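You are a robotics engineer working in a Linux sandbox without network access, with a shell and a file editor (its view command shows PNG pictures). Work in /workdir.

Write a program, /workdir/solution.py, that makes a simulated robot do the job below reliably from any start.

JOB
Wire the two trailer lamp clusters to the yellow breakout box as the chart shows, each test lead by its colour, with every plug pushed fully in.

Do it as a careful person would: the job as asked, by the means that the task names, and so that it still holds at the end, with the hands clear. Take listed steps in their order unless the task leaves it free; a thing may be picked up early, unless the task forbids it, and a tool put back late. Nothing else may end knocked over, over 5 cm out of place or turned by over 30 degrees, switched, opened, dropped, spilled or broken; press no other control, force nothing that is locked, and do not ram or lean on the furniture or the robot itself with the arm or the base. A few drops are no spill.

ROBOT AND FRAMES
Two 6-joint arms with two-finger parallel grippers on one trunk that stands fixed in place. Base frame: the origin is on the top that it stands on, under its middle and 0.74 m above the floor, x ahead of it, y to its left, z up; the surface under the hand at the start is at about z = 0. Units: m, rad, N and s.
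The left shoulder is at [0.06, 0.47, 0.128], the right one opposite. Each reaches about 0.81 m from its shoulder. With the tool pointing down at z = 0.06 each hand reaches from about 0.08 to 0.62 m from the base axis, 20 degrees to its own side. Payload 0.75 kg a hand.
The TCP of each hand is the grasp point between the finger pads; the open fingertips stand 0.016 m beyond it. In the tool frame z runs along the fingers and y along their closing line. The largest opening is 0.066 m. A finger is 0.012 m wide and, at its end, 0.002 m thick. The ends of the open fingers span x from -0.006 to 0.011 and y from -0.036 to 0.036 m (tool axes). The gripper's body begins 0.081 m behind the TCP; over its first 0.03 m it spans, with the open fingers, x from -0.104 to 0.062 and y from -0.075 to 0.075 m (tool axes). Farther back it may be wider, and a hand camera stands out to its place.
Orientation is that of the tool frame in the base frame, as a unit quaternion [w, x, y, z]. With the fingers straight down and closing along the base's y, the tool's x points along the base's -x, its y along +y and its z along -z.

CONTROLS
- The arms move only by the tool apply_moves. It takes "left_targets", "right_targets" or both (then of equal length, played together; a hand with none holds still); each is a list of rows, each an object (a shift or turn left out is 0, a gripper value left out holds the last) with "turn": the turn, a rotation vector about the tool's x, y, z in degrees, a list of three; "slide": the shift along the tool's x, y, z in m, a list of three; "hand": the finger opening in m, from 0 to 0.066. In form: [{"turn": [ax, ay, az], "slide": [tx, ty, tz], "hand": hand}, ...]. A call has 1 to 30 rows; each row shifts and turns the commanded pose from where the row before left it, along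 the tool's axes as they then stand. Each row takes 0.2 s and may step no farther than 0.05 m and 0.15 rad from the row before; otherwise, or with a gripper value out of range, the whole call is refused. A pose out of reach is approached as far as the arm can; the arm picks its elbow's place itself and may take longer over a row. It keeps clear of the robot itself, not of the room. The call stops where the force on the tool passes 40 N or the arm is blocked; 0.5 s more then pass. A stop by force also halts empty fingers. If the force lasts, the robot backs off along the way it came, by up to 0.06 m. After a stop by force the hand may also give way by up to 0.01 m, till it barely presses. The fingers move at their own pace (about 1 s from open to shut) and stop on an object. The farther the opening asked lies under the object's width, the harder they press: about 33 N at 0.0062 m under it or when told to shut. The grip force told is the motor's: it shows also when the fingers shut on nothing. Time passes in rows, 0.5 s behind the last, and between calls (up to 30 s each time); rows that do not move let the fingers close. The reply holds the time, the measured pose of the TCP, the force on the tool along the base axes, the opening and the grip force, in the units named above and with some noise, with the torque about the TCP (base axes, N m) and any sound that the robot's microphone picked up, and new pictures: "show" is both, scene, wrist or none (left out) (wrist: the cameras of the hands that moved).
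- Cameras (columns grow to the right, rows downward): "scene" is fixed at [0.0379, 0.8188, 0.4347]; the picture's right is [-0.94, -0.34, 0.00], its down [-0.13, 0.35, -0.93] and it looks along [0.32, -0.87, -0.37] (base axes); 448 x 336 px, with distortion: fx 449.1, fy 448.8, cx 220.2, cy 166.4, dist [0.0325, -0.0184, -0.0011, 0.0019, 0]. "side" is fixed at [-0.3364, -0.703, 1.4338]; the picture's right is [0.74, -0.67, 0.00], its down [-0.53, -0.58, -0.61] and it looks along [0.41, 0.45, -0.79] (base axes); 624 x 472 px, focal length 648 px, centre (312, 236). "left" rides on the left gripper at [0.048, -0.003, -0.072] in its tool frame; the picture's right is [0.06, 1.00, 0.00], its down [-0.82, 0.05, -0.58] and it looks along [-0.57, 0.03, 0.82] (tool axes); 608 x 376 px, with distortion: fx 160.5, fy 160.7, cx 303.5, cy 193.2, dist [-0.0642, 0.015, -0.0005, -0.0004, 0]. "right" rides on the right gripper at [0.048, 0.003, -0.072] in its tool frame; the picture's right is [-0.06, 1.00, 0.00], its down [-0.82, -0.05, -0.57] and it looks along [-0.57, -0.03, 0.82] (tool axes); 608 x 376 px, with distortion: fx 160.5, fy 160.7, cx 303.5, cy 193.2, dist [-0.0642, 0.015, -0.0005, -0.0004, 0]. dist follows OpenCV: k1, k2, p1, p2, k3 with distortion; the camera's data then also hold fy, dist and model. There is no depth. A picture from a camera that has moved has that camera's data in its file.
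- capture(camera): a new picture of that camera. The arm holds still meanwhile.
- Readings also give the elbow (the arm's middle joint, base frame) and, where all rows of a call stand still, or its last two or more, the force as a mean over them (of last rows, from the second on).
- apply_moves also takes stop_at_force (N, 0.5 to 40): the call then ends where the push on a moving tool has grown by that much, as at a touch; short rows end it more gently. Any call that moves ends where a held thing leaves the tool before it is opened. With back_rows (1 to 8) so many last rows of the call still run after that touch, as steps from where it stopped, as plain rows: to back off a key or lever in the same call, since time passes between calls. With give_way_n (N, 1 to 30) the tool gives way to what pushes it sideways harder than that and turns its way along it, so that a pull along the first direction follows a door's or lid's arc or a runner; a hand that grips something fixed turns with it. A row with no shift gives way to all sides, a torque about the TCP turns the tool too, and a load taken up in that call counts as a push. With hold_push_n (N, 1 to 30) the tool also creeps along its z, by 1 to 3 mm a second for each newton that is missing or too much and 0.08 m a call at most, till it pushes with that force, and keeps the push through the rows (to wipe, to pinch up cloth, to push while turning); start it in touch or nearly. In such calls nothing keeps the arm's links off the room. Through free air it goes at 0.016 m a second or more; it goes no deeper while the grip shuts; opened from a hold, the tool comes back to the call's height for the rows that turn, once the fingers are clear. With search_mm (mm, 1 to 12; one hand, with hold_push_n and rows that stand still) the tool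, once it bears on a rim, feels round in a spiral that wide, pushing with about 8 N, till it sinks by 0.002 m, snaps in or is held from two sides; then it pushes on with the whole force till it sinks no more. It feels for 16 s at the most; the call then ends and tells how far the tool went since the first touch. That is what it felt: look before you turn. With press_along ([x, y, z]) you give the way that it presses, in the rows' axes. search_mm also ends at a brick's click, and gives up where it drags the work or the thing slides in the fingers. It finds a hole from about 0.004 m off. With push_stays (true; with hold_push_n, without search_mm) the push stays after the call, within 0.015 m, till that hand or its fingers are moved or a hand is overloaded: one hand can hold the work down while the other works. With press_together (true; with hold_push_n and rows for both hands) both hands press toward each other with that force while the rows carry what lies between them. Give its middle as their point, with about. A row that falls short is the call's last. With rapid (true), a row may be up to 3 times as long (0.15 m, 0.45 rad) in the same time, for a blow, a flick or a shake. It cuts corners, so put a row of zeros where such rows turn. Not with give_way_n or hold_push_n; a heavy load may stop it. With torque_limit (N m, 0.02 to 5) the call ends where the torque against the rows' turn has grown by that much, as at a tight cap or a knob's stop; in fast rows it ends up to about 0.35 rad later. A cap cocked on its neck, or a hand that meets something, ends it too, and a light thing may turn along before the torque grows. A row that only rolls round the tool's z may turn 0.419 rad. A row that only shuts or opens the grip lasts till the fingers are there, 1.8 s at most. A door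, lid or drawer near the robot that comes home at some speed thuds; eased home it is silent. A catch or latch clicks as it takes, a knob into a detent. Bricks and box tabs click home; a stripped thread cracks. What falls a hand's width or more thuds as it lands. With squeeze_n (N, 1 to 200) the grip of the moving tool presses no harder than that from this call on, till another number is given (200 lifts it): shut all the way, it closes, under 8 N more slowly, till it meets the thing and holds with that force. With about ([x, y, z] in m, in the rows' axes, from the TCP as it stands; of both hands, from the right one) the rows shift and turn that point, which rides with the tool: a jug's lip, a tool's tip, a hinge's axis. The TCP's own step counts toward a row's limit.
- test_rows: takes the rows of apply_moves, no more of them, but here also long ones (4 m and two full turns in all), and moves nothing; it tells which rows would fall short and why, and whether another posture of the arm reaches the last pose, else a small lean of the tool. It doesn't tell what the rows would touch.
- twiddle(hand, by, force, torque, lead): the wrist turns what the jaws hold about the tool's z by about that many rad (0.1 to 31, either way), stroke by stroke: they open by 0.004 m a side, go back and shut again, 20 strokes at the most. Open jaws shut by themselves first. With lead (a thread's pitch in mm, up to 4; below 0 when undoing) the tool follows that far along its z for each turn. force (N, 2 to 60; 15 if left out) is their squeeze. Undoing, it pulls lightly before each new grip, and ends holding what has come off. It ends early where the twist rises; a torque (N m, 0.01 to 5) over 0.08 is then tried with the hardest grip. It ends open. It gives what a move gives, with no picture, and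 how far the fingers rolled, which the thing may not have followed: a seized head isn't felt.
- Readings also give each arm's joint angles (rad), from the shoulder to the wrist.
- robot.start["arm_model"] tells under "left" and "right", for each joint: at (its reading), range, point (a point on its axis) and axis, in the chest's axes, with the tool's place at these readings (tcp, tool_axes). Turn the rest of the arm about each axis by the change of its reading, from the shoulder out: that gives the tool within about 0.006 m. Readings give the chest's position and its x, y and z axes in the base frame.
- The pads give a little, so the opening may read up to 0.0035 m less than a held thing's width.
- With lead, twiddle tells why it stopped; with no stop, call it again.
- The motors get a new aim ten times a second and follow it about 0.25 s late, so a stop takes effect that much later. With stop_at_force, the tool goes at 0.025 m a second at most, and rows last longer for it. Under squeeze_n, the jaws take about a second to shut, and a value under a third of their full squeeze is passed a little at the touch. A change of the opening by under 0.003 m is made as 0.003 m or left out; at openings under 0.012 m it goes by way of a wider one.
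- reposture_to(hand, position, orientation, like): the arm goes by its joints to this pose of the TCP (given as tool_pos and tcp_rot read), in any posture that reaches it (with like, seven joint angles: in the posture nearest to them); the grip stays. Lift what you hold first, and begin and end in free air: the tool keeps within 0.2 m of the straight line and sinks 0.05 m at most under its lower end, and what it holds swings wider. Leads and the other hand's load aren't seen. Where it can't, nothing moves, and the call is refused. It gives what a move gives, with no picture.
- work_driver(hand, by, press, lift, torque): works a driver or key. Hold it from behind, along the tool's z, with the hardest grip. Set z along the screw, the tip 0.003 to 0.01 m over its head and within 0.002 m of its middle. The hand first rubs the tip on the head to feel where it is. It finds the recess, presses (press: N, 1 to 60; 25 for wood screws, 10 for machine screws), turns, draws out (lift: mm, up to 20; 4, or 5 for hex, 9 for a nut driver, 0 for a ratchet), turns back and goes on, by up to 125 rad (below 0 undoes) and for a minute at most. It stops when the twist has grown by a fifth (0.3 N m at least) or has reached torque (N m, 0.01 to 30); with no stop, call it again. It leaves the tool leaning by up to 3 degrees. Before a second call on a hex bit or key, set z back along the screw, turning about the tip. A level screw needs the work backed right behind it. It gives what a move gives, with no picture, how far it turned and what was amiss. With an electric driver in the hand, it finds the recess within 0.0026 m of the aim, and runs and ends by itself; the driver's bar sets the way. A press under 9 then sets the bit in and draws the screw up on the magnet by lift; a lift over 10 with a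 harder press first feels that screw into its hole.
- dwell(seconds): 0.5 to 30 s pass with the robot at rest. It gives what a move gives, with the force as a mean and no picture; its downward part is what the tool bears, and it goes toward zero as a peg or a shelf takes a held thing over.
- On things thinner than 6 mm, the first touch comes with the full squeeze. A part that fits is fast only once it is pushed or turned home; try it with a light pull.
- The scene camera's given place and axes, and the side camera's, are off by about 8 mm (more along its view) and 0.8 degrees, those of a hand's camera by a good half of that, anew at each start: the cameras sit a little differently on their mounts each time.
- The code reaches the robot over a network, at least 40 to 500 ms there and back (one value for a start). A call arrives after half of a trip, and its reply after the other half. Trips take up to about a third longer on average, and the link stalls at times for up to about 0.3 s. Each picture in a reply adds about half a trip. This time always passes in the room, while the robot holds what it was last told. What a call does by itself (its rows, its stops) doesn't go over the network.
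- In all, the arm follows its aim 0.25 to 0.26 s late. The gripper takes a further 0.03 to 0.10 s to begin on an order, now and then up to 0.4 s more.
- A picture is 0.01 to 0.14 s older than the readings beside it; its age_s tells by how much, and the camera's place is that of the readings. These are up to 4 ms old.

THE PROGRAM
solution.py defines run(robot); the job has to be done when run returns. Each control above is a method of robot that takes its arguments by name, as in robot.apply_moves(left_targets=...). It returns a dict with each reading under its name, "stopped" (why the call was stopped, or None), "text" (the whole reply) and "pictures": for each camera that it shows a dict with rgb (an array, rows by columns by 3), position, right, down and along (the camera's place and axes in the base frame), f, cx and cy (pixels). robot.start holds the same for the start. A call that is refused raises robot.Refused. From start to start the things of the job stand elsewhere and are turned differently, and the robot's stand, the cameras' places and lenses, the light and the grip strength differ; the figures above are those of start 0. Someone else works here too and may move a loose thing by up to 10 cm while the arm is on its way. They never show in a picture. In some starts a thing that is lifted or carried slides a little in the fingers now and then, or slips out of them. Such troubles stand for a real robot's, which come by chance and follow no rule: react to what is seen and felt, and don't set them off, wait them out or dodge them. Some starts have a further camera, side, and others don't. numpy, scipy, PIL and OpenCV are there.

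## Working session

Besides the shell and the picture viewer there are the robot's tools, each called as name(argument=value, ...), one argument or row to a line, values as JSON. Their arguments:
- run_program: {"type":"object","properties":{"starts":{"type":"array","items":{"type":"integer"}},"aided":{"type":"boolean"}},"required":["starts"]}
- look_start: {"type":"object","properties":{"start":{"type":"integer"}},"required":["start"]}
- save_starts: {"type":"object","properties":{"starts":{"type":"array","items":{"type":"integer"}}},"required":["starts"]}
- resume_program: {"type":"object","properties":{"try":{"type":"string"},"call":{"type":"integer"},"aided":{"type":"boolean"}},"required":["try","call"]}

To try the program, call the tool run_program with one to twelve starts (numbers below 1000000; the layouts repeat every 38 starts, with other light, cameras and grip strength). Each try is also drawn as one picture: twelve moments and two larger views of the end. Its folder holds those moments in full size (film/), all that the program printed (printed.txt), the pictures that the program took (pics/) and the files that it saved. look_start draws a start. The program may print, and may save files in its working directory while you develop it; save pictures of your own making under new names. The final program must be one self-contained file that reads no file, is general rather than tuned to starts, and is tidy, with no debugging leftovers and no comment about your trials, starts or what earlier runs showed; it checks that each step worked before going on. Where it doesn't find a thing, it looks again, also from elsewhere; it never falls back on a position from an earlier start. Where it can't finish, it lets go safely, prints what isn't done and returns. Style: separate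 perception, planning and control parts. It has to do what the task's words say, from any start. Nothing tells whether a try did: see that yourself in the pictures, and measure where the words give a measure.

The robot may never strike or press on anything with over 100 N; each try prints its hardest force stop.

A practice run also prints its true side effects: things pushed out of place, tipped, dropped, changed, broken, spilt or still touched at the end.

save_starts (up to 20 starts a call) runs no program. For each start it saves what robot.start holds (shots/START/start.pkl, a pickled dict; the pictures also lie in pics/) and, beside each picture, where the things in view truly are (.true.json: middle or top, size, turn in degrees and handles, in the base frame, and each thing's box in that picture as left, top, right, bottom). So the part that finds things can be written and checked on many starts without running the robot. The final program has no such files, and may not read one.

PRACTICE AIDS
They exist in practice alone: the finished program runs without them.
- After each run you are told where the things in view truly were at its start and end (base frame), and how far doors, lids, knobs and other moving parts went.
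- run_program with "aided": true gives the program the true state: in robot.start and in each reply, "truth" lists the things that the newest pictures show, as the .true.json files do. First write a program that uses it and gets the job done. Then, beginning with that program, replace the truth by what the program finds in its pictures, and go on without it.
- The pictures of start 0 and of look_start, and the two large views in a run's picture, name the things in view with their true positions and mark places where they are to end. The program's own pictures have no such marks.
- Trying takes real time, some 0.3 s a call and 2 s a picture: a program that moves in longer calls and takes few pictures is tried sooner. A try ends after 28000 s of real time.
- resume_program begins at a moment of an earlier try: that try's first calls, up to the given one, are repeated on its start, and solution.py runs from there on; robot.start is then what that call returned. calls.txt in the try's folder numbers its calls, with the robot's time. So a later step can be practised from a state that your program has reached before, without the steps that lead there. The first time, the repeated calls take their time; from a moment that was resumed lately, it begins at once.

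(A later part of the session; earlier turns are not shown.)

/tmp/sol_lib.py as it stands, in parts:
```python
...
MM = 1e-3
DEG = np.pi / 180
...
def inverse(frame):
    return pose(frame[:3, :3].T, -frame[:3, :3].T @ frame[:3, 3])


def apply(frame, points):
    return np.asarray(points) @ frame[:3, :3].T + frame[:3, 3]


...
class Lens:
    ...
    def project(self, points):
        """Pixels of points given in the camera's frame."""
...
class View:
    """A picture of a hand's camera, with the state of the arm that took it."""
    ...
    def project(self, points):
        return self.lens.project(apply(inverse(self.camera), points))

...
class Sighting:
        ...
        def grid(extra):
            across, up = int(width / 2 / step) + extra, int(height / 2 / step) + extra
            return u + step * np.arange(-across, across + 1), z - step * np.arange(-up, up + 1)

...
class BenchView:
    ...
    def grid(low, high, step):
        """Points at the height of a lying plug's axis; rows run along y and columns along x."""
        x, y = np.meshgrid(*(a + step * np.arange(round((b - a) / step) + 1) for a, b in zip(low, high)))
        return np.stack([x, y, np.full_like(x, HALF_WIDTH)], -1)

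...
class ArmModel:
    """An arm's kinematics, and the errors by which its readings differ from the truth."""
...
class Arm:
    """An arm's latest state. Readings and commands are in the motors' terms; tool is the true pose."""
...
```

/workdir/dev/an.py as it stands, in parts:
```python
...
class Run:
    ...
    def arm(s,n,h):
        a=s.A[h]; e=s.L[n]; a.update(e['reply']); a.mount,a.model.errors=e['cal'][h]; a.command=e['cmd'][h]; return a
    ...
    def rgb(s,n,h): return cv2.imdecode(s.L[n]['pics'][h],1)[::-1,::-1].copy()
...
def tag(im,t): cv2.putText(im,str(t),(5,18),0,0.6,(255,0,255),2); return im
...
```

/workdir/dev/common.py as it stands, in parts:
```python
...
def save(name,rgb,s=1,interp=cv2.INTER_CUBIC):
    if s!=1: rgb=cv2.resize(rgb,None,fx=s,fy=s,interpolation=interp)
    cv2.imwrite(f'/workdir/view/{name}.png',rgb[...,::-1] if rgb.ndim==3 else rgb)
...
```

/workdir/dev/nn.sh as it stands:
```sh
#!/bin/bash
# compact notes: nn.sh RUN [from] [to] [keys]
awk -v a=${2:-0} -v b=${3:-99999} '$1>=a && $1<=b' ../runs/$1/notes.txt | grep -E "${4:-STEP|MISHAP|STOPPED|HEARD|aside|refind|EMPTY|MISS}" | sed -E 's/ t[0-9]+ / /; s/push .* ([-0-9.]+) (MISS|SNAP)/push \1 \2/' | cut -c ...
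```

```bash
cd /workdir/dev; cat > h1.py <<'E'
from b2 import *
import copy
def load():
    D=pickle.load(open('holds.pkl','rb'))
    for d in D:
        a=Arm.__new__(Arm); a.__dict__=dict(d['arm']); a.lens=Lens.__new__(Lens); a.lens.__dict__=d['arm']['lens']; a.model=ArmModel.__new__(ArmModel); a.model.__dict__=d['arm']['model']; d['A']=a
        d['t']=None
        if d['true'] is not None:
            nom=d['tool']@d['held']; f=d['true']
            if f[:3,0]@nom[:3,0]<0.5: continue
            c=apply(inverse(nom),f[:3,3])/MM; p=(np.arcsin(f[2,0])-np.arcsin(nom[2,0]))/DEG
            d['t']=np.array([c[0],c[2],p])
    return D
def V(d): return View(d['A'],cv2.imdecode(d['png'],1))
def crop(d,z=4):
    v=V(d); c=v.lens.project(apply(inverse(v.arm.mount),d['held'][:3,3])).astype(int)
    return cv2.resize(v.rgb[c[1]-42:c[1]+36,c[0]-22:c[0]+22][::-1,::-1],None,fx=z,fy=z,interpolation=cv2.INTER_CUBIC)
if __name__=='__main__':
    D=load(); T=np.array([d['t'] for d in D if d['t'] is not None]); print(len(T),np.percentile(T,[2,10,25,50,75,90,98],axis=0).T)
    o=[]
    for col in ('black','yellow','brown','blue'):
        ds=sorted([d for d in D if d['colour']==col and d['t'] is not None],key=lambda d:d['t'][2])
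        for q in (0.0,0.04,0.3,0.5,0.7,0.9,0.96,1):
            d=ds[int(q*(len(ds)-1))]; o.append(tag(crop(d),'%.0f %.0f p%.0f'%tuple(d['t'])))
    save('a',grid(o,8))
E
python h1.py && echo ok
```

```text
481 [[ -9.9  -4.6  -2.7  -0.3   2.6   5.   10.8]
 [ -6.   -3.3  -1.8  -0.5   0.8   2.2   4.2]
 [-14.5  -3.1   0.3   1.    1.5   4.4  19. ]]
ok
```

View /workdir/view/a.png

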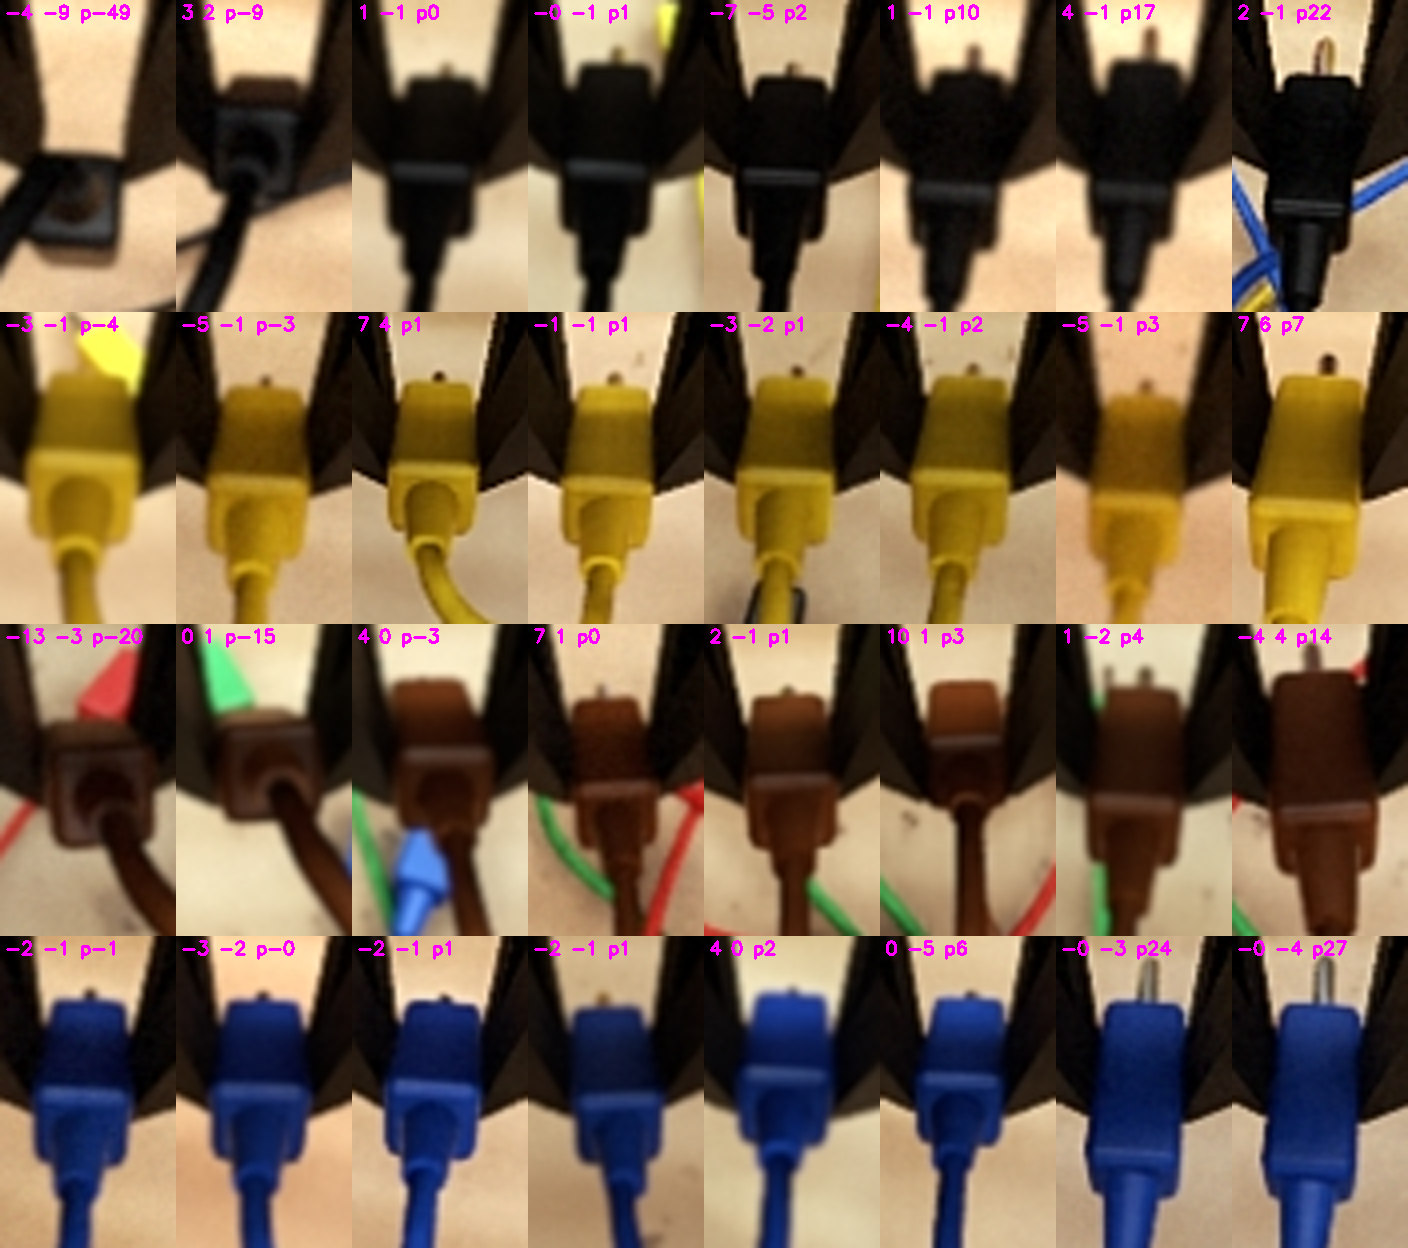

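```bash
cd /workdir/dev; ./nn.sh 038_start36 0 2000 'STEP|MISHAP|snag|aside|HEARD' 112 | sed 's/MISHAP the//; s/STEP //' | head -100; python b6.py 038_start36 "[0,1,2,3,4,5,6,8,10,12,14,16]" && echo ok
```

```text
16 brown left (box,58R) (0.387,0.183) -6 (30,0,0) (0,24) 3.26 0 (0.372,0.178)
81 brown right (right,TAIL) (0.376,0.17) 8 (38,40,0) (-0,24) -19.3 0 False
83  brown plug was not where it could be gripped
85 brown left (right,TAIL) (0.374,0.174) 0 (30,0,0) (to,(0.312,-0.082)) -12.4 0 False
114 brown right (right,TAIL) (0.31,-0.0815) 3 (30,0,0) (-0,-24) -19 0.0481 False
127  grip on the brown plug is not clean
129 brown right (right,TAIL) (0.341,-0.065) 6 (30,0,0) (-0,-24) -16.2 0.191 False
211 aside (0.309,(0.372,-0.082))
223  brown plug is not held well
225 brown left (right,TAIL) (0.346,-0.0755) -122 (30,20,0) (to,(0.312,-0.082)) -12.6 0 False
238  grip on the brown plug is not clean
240 brown right (right,TAIL) (0.345,-0.0864) -110 (15,20,0) (to,(0.342,-0.162)) -12.9 0 False
253  grip on the brown plug is not clean
255 brown right (right,TAIL) (0.342,-0.0829) -113 (30,40,0) (-0,-24) -11.3 0 False
364 aside (0.278,(0.372,-0.072))
375  brown plug is not held well
377 brown right (right,TAIL) (0.357,-0.0816) -54 (38,0,0) (-0,24) -12 0 False
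379  brown plug was not where it could be gripped
381 brown right (right,TAIL) (0.355,-0.08) -55 (38,20,0) (-0,24) -9.63 0.00104 False
400 aside (0.554,(0.342,-0.162))
411  brown plug is not held well
413 brown right (right,TAIL) (0.337,-0.176) 70 (30,0,0) (-0,-24) -19.9 0.00313 False
415  brown plug was not where it could be gripped
417 brown right (right,TAIL) (0.337,-0.176) 69 (38,0,0) (-0,24) -17.7 0.0125 False
419  brown plug was not where it could be gripped
421 brown right (right,TAIL) (0.336,-0.177) 70 (15,0,0) (to,(0.297,-0.182)) -12.6 0 False
447 brown right (right,TAIL) (0.313,-0.189) 35 (30,0,0) (-0,-24) -20 0 False
467 aside (0.343,(0.282,-0.182))
481  brown plug is not held well
483 brown right (right,TAIL) (0.29,-0.189) 24 (38,0,0) (-0,24) -18 0 False
486  brown plug was not where it could be gripped
488 brown right (right,TAIL) (0.291,-0.189) 23 (15,0,0) (to,(0.327,-0.212)) -12.6 0 False
511 brown right (right,TAIL) (0.327,-0.213) 26 (30,0,0) (-0,-24) -20 0 False
528 aside (0.262,(0.297,-0.212))
539  brown plug is not held well
541 brown right (right,TAIL) (0.312,-0.213) 19 (38,0,0) (-0,24) -18 0 False
556  grip on the brown plug is not clean
558 brown right (right,TAIL) (0.334,-0.184) 32 (30,-20,0) (-0,-24) -17.2 0.023 False
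616 black left (left,TAIL) (0.359,0.136) -79 (30,0,0) (0,-24) 0.809 0.0355 (0.342,0.158)
695 black left (box,58L) (0.352,0.178) -6 (30,0,0) (0,-24) -20 0 False
747 yellow left (left,TURN) (0.404,0.111) -7 (30,0,0) (0,-24) 0.031 0 (0.342,0.109)
826 yellow left (box,L) (0.349,0.137) -24 (30,0,0) (0,24) -20 0 False
872 blue left (left,FOG) (0.389,-0.119) 10 (38,-40,0) (0,-24) 0.829 0.00209 (0.343,0.0883)
1041 blue left (box,54G) (0.342,-0.058) -61 (30,0,0) (0,24) -19.5 0.023 False
1059 aside (0.761,(0.343,0.0883))
1068  blue plug is not held well
1070 blue left (box,54G) (0.346,0.0845) -5 (30,0,0) (0,24) -19.6 0.0178 False
1144 green right (right,TURN) (0.389,0.044) 10 (30,0,0) (-0,24) 0.285 0 (0.298,0.00821)
1216 green right (box,R) (0.283,0.008) 68 (30,0,0) (-0,-24) -20 0 False
1266 red right (right,STOP) (0.41,-0.153) -89 (30,20,0) (-0,-24) 1.27 0.0355 (0.313,0.0381)
1268  red plug was not where it could be gripped
1270 red right (right,STOP) (0.392,-0.156) -76 (30,0,0) (-0,-24) 3.51 0.0658 (0.343,0.0481)
1286 snag (0.117,-0.224,32.5,31.7,-53.7,-2.64) (7.4,15,-19) (0.396,-0.165,0.181)
1286 aside None
1293 MISHAP a cord is caught
1295 red right (box,54) (0.422,-0.153) -39 (45,0,0) (to,(0.343,0.0381)) 7.84 0.0167 (0.313,-0.162)
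1312 snag (1.07,-3.82,40.4,43.9,-67.1,-14) (3.7,8.6,-23.5) (0.394,-0.152,0.203)
1312 aside None
1319 MISHAP a cord is caught
1325 red right (right,STOP) (0.413,-0.177) -67 (38,0,0) (-0,24) 11.4 0.266 (0.343,0.0381)
1338  grip on the red plug is not clean
1344 red right (right,STOP) (0.413,-0.177) -65 (38,20,0) (-0,24) 13.2 0.239 (0.343,0.0381)
1358  grip on the red plug is not clean
1360 red right (right,STOP) (0.403,-0.176) 125 (30,-40,0) (-0,-24) 12.6 0.094 (0.343,0.0381)
1376 snag (8.52,-13.4,36.8,55.4,-69.1,-43.8) (9,18.3,-25.5) (0.387,-0.189,0.176)
1376 aside None
1377 HEARD thud
1379 MISHAP stopped in row 1 (right hand): the held thing left the tool; the commanded pose is now the measured 
1385 red right (right,STOP) (0.478,-0.252) -72 (30,150,0) (to,(0.313,-0.102)) 4.48 0.0627 (0.343,0.0381)
1399 aside (0.316,(0.313,-0.222))
1412 MISHAP a pose was out of reach
1416 red right (right,STOP) (0.317,-0.226) -87 (30,0,0) (-0,-24) 0.313 0.0136 (0.343,0.0381)
1574 red left (box,54) (0.351,0.044) -21 (30,0,0) (0,24) -19.5 0.024 False
ok
```

View /workdir/view/a.png

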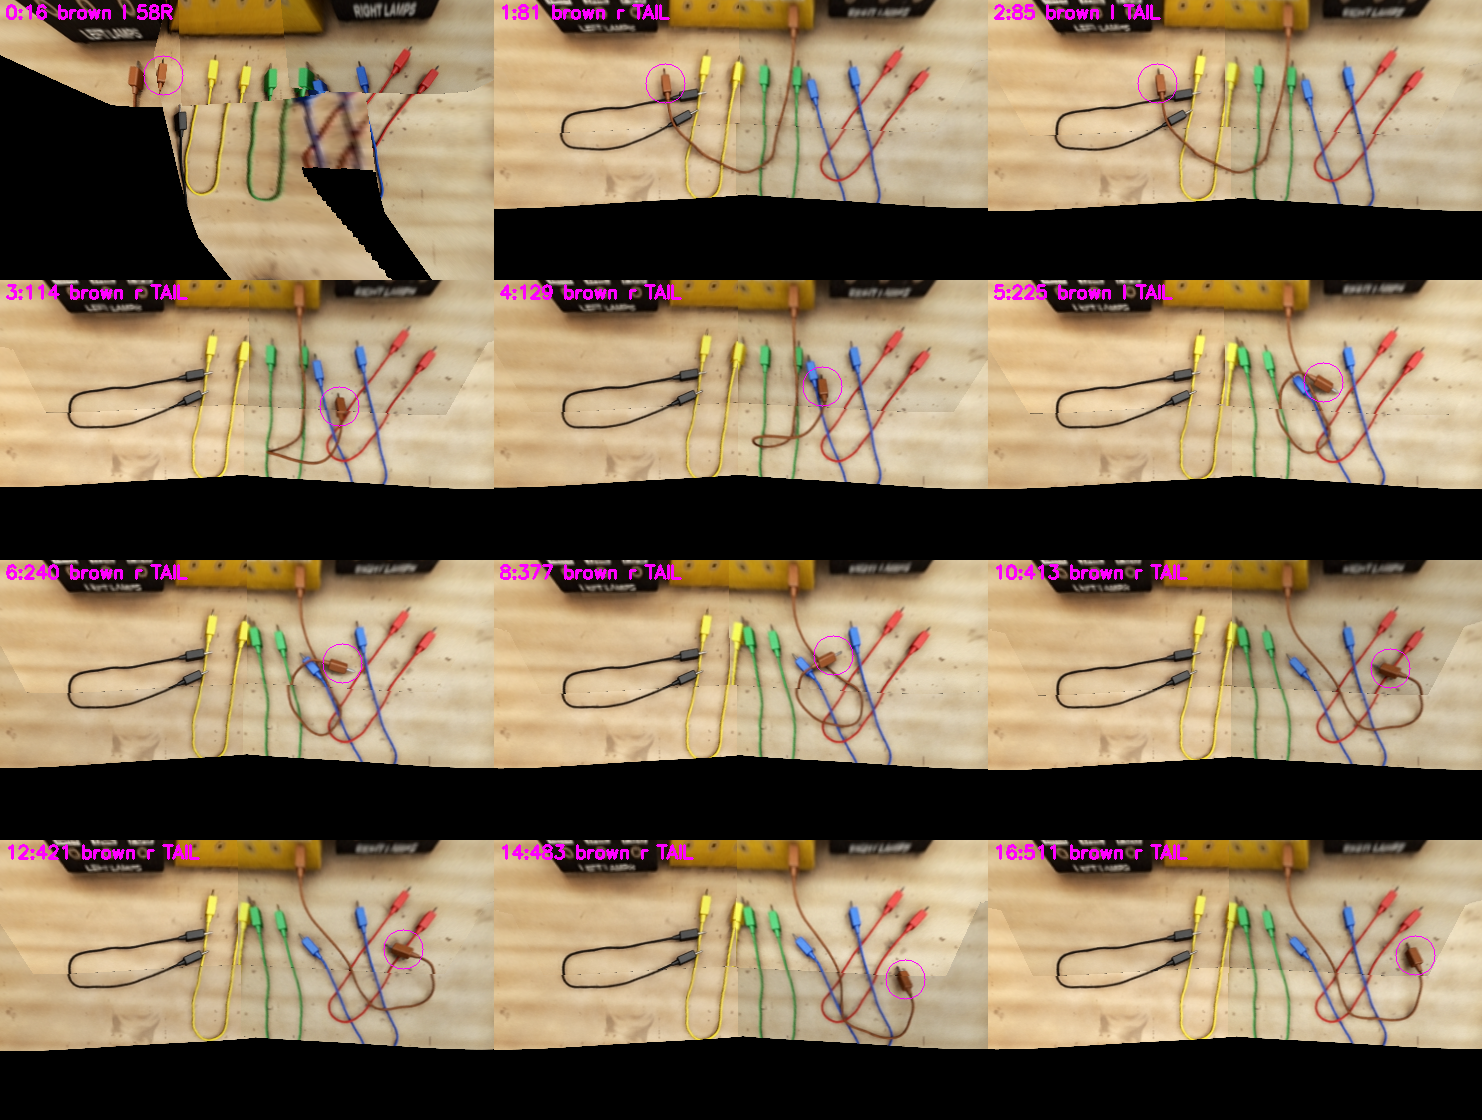

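```bash
cd /workdir/dev; wc -l src/*.py; cat build.sh; cat src/1_base.py src/2_camera.py
```

```text
  102 src/1_base.py
  135 src/2_camera.py
  239 src/3_units.py
  228 src/4_plugs.py
  109 src/5_arm.py
  361 src/6_plan.py
  198 src/7_control.py
  477 src/8_job.py
 1849 total
#!/bin/bash
cd /workdir/dev; cat src/*.py > /workdir/solution.py
if [ "$1" = final ]; then python strip.py; else cat hooks.py $1 >> /workdir/solution.py; fi
python -c "import ast;ast.parse(open('/workdir/solution.py').read())"; python -m pyflakes /workdir/solution.py 2>/dev/null; wc -l /workdir/solution.py
"""Wire two trailer lamp clusters to the yellow breakout box with six coloured test leads.

Parts: the job and its things, perception, planning, control, and the work itself.
Lengths are in metres unless multiplied by MM; poses are 4 x 4 matrices.
"""
from contextlib import suppress
from dataclasses import dataclass, replace
from itertools import combinations, permutations, product

import cv2
import numpy as np
from scipy.optimize import least_squares
from scipy.spatial.transform import Rotation

MM = 1e-3
DEG = np.pi / 180

# ======================================================================================
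# The job and its things
# ======================================================================================

# The wiring chart: each lead joins a socket of the box to a socket of a lamp cluster.
CHART = {
    "yellow": (("box", "L"), ("left", "TURN")),
    "blue": (("box", "54G"), ("left", "FOG")),
    "black": (("box", "58L"), ("left", "TAIL")),
    "brown": (("box", "58R"), ("right", "TAIL")),
    "red": (("box", "54"), ("right", "STOP")),
    "green": (("box", "R"), ("right", "TURN")),
}
COLOUR_OF = {socket: colour for colour, sockets in CHART.items() for socket in sockets}

# A plug's frame lies in the middle of its body, with x toward the pin and z up.
HALF_BODY = 13 * MM
HALF_WIDTH = 6.5 * MM
PIN = 14 * MM
PIN_TIP = np.array([HALF_BODY + PIN, 0, 0])

# A unit's frame lies on the bench under the middle of its face, with x into the face and z up.
SOCKET_HEIGHT = 36 * MM

# Outline of one finger as the hand's camera sees it (tool frame, y from the pad outward).
FINGER = np.array([[-27.6, 7.7, -60], [0.2, 0, 16], [9.9, 0, 16], [9.9, 2.1, 16], [21.1, 26.2, -40]]) * MM
FINGER_HEEL = FINGER[2]
WIDE_OPEN = 66 * MM


def turn(vector):
    return cv2.Rodrigues(np.asarray(vector, float))[0]


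def pose(rotation=np.eye(3), place=(0, 0, 0)):
    result = np.eye(4)
    result[:3, :3], result[:3, 3] = rotation, place
    return result


def flat(x, y, yaw=0.0, z=0.0):
    """The pose of a level thing."""
    return pose(turn([0, 0, yaw]), [x, y, z])


def inverse(frame):
    return pose(frame[:3, :3].T, -frame[:3, :3].T @ frame[:3, 3])


def apply(frame, points):
    return np.asarray(points) @ frame[:3, :3].T + frame[:3, 3]


def moved(frame, shift, spin=(0, 0, 0)):
    """A pose shifted along the base axes and turned about its own origin."""
    return pose(turn(spin) @ frame[:3, :3], frame[:3, 3] + shift)


def difference(frame, other):
    """The shift and the turn, along the base axes, that take the other pose to this one."""
    return np.r_[frame[:3, 3] - other[:3, 3], Rotation.from_matrix(frame[:3, :3] @ other[:3, :3].T).as_rotvec()]


def heading(frame):
    return np.arctan2(frame[1, 0], frame[0, 0])


def wrap(angle):
    return (angle + np.pi) % (2 * np.pi) - np.pi


def tilted(tilt, yaw=0.0):
    """The tool's orientation with the fingers leaning forward from straight down."""
    return turn([0, 0, yaw]) @ turn([0, -tilt, 0]) @ np.diag([-1.0, 1.0, -1.0])


def corners(low, high):
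    return np.stack(np.meshgrid(*zip(low, high)), -1).reshape(-1, 3)


def patch(xs, ys, z):
    """A level grid of points, given in mm; rows run along y and columns along x."""
    return np.stack(np.meshgrid(xs, ys, [z]), -1)[:, :, 0] * MM


# ======================================================================================
# Perception: cameras
# ======================================================================================


def sample(image, pixels, mode=cv2.INTER_LINEAR):
    pixels = np.asarray(pixels, np.float32)
    return cv2.remap(image, pixels[..., 0], pixels[..., 1], mode)


def fill_hull(image, pixels, value):
    hull = cv2.convexHull(np.clip(pixels, -5000, 5000).astype(np.float32))
    cv2.fillConvexPoly(image, np.round(hull * 16).astype(np.int32), value, shift=4)


class Lens:
    def __init__(self, picture):
        self.focal = np.array([picture["f"], picture.get("fy", picture["f"])])
        self.centre = np.array([picture["cx"], picture["cy"]])
        self.distortion = np.array(picture.get("dist", np.zeros(5)), float)
        self.shape = picture["rgb"].shape[:2]

    def project(self, points):
        """Pixels of points given in the camera's frame."""
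        depth = np.maximum(points[..., 2], MM)
        x, y = points[..., 0] / depth, points[..., 1] / depth
        k1, k2, p1, p2, k3 = self.distortion
        r2 = np.minimum(x * x + y * y, 9)
        gain = 1 + r2 * (k1 + r2 * (k2 + r2 * k3))
        bent = [x * gain + 2 * p1 * x * y + p2 * (r2 + 2 * x * x), y * gain + p1 * (r2 + 2 * y * y) + 2 * p2 * x * y]
        return np.stack(bent, -1) * self.focal + self.centre


def finger_points(mount, side, opening):
    """One finger's outline in the camera's frame."""
    return apply(inverse(mount), (FINGER + [0, opening / 2, 0]) * [1, side, 1])


def finger_edges(lens, mount, opening):
    """Pixels along the edges of both fingers, with the outward normal at each."""
    pixels, normals = [], []
    for side in (1, -1):
        outline = finger_points(mount, side, opening)
        for a, b, span in ((0, 1, (0.05, 0.93, 16)), (1, 2, (0.3, 0.7, 4)), (3, 4, (0.08, 0.75, 14))):
            edge = outline[b] - outline[a]
            points = outline[a] + np.linspace(*span)[:, None] * edge
            along = lens.project(points + 0.01 * edge) - lens.project(points)
            pixels.append(lens.project(points))
            normals.append(side * along[:, ::-1] * [1, -1] / np.linalg.norm(along, axis=1)[:, None])
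    return np.vstack(pixels), np.vstack(normals)


def fit_mount(lens, nominal, shots):
    """The camera's true pose on the hand, from pictures (opening, rgb) of the fingers over the bare bench.

    Also returns the share of the fingers' outline that agrees with it."""
    shots = [(opening, rgb.max(2).astype(np.float32)) for opening, rgb in shots]

    def mount(x):
        return nominal @ pose(turn(x[3:]), x[:3])

    def contrast(x):
        pixels, normals = finger_edges(lens, mount(x), shots[0][0])
        outside, inside = sample(shots[0][1], np.stack([pixels + 3 * normals, pixels - 3 * normals]))
        return np.mean(outside - inside)

    def seen_edges(opening, grey, x, reach):
        pixels, normals = finger_edges(lens, mount(x), opening)
        steps = np.arange(-reach, reach + 0.01, 0.25)
        profile = sample(grey, pixels[:, None] + normals[:, None] * steps[:, None])
        dark, light = np.median(profile[:, :4], 1)[:, None], np.median(profile[:, -4:], 1)[:, None]
        lit = np.clip((profile - dark) / (light - dark + 1e-3), 0, 1).sum(1) * 0.25
        return opening, pixels + normals * (reach + 0.125 - lit)[:, None], (light - dark)[:, 0] > 60

    def misfit(x, edges):
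        parts = [x / 0.01]
        for opening, seen, clear in edges:
            pixels, normals = finger_edges(lens, mount(x), opening)
            parts.append(((seen - pixels) * normals).sum(1)[clear] / 0.3)
        return np.concatenate(parts)

    grid = np.mgrid[-12:13:2, -12:13:2, -25:26:5].reshape(3, -1).T * MM
    x = max(np.c_[grid, 0 * grid], key=contrast)
    for reach in (7, 5, 3.5):
        edges = [seen_edges(opening, grey, x, reach) for opening, grey in shots]
        fit = least_squares(misfit, x, x_scale=0.01, loss="cauchy", args=(edges,))
        x = fit.x
    return mount(x), np.sum(abs(fit.fun[6:]) < 2) / sum(len(seen) for _, seen, _ in edges)


def clear_of_fingers(lens, mount, opening):
    """A mask of the pixels that the gripper does not hide."""
    mask = np.ones(lens.shape, np.uint8)
    for side in (1, -1):
        root, toe, heel, rim, back = finger_points(mount, side, opening)
        inner = lens.project(np.vstack([np.linspace(root, toe, 8), heel]))
        outer = lens.project(np.linspace(rim, rim + 0.85 * (back - rim), 8))
        knee = outer[-1]
        out, up = np.sign(knee[0] - inner[-1, 0]), np.sign(inner[0, 1] - inner[-1, 1])
        far_side, far_top = lens.centre + [400 * out, 300 * up]
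        beyond = [knee + [30 * out, -8 * up], [far_side, knee[1] - 20 * up], [far_side, far_top], [inner[0, 0], far_top]]
        cv2.fillPoly(mask, [np.round(np.vstack([inner, outer, beyond]) * 16).astype(np.int32)], 0, shift=4)
    return cv2.erode(mask, np.ones((3, 3)))


class View:
    """A picture of a hand's camera, with the state of the arm that took it."""

    def __init__(self, arm, rgb):
        self.arm, self.lens, self.rgb = arm, arm.lens, rgb
        self.image = rgb.astype(np.float32)
        self.reading, self.opening = arm.reading, arm.opening
        self.sensitivity = arm.model.sensitivity(arm.joints, arm.reading)
        self.clear = clear_of_fingers(arm.lens, arm.mount, arm.opening)

    @property
    def tool(self):
        return self.arm.model.corrected(self.reading, self.sensitivity)

    @property
    def camera(self):
        return self.tool @ self.arm.mount

    def project(self, points):
        return self.lens.project(apply(inverse(self.camera), points))

    def hide(self, mask, frame, low, high):
        """Clears the part of a mask that a box, given in its own frame, covers."""
        points = np.stack(np.meshgrid(*np.linspace(low, high, 5).T), -1).reshape(-1, 3)
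        points = apply(inverse(self.camera) @ frame, points)
        points = points[points[:, 2] > 0.3 * np.linalg.norm(points, axis=1)]
        if len(points) > 2:
            fill_hull(mask, self.lens.project(points), 0)
```

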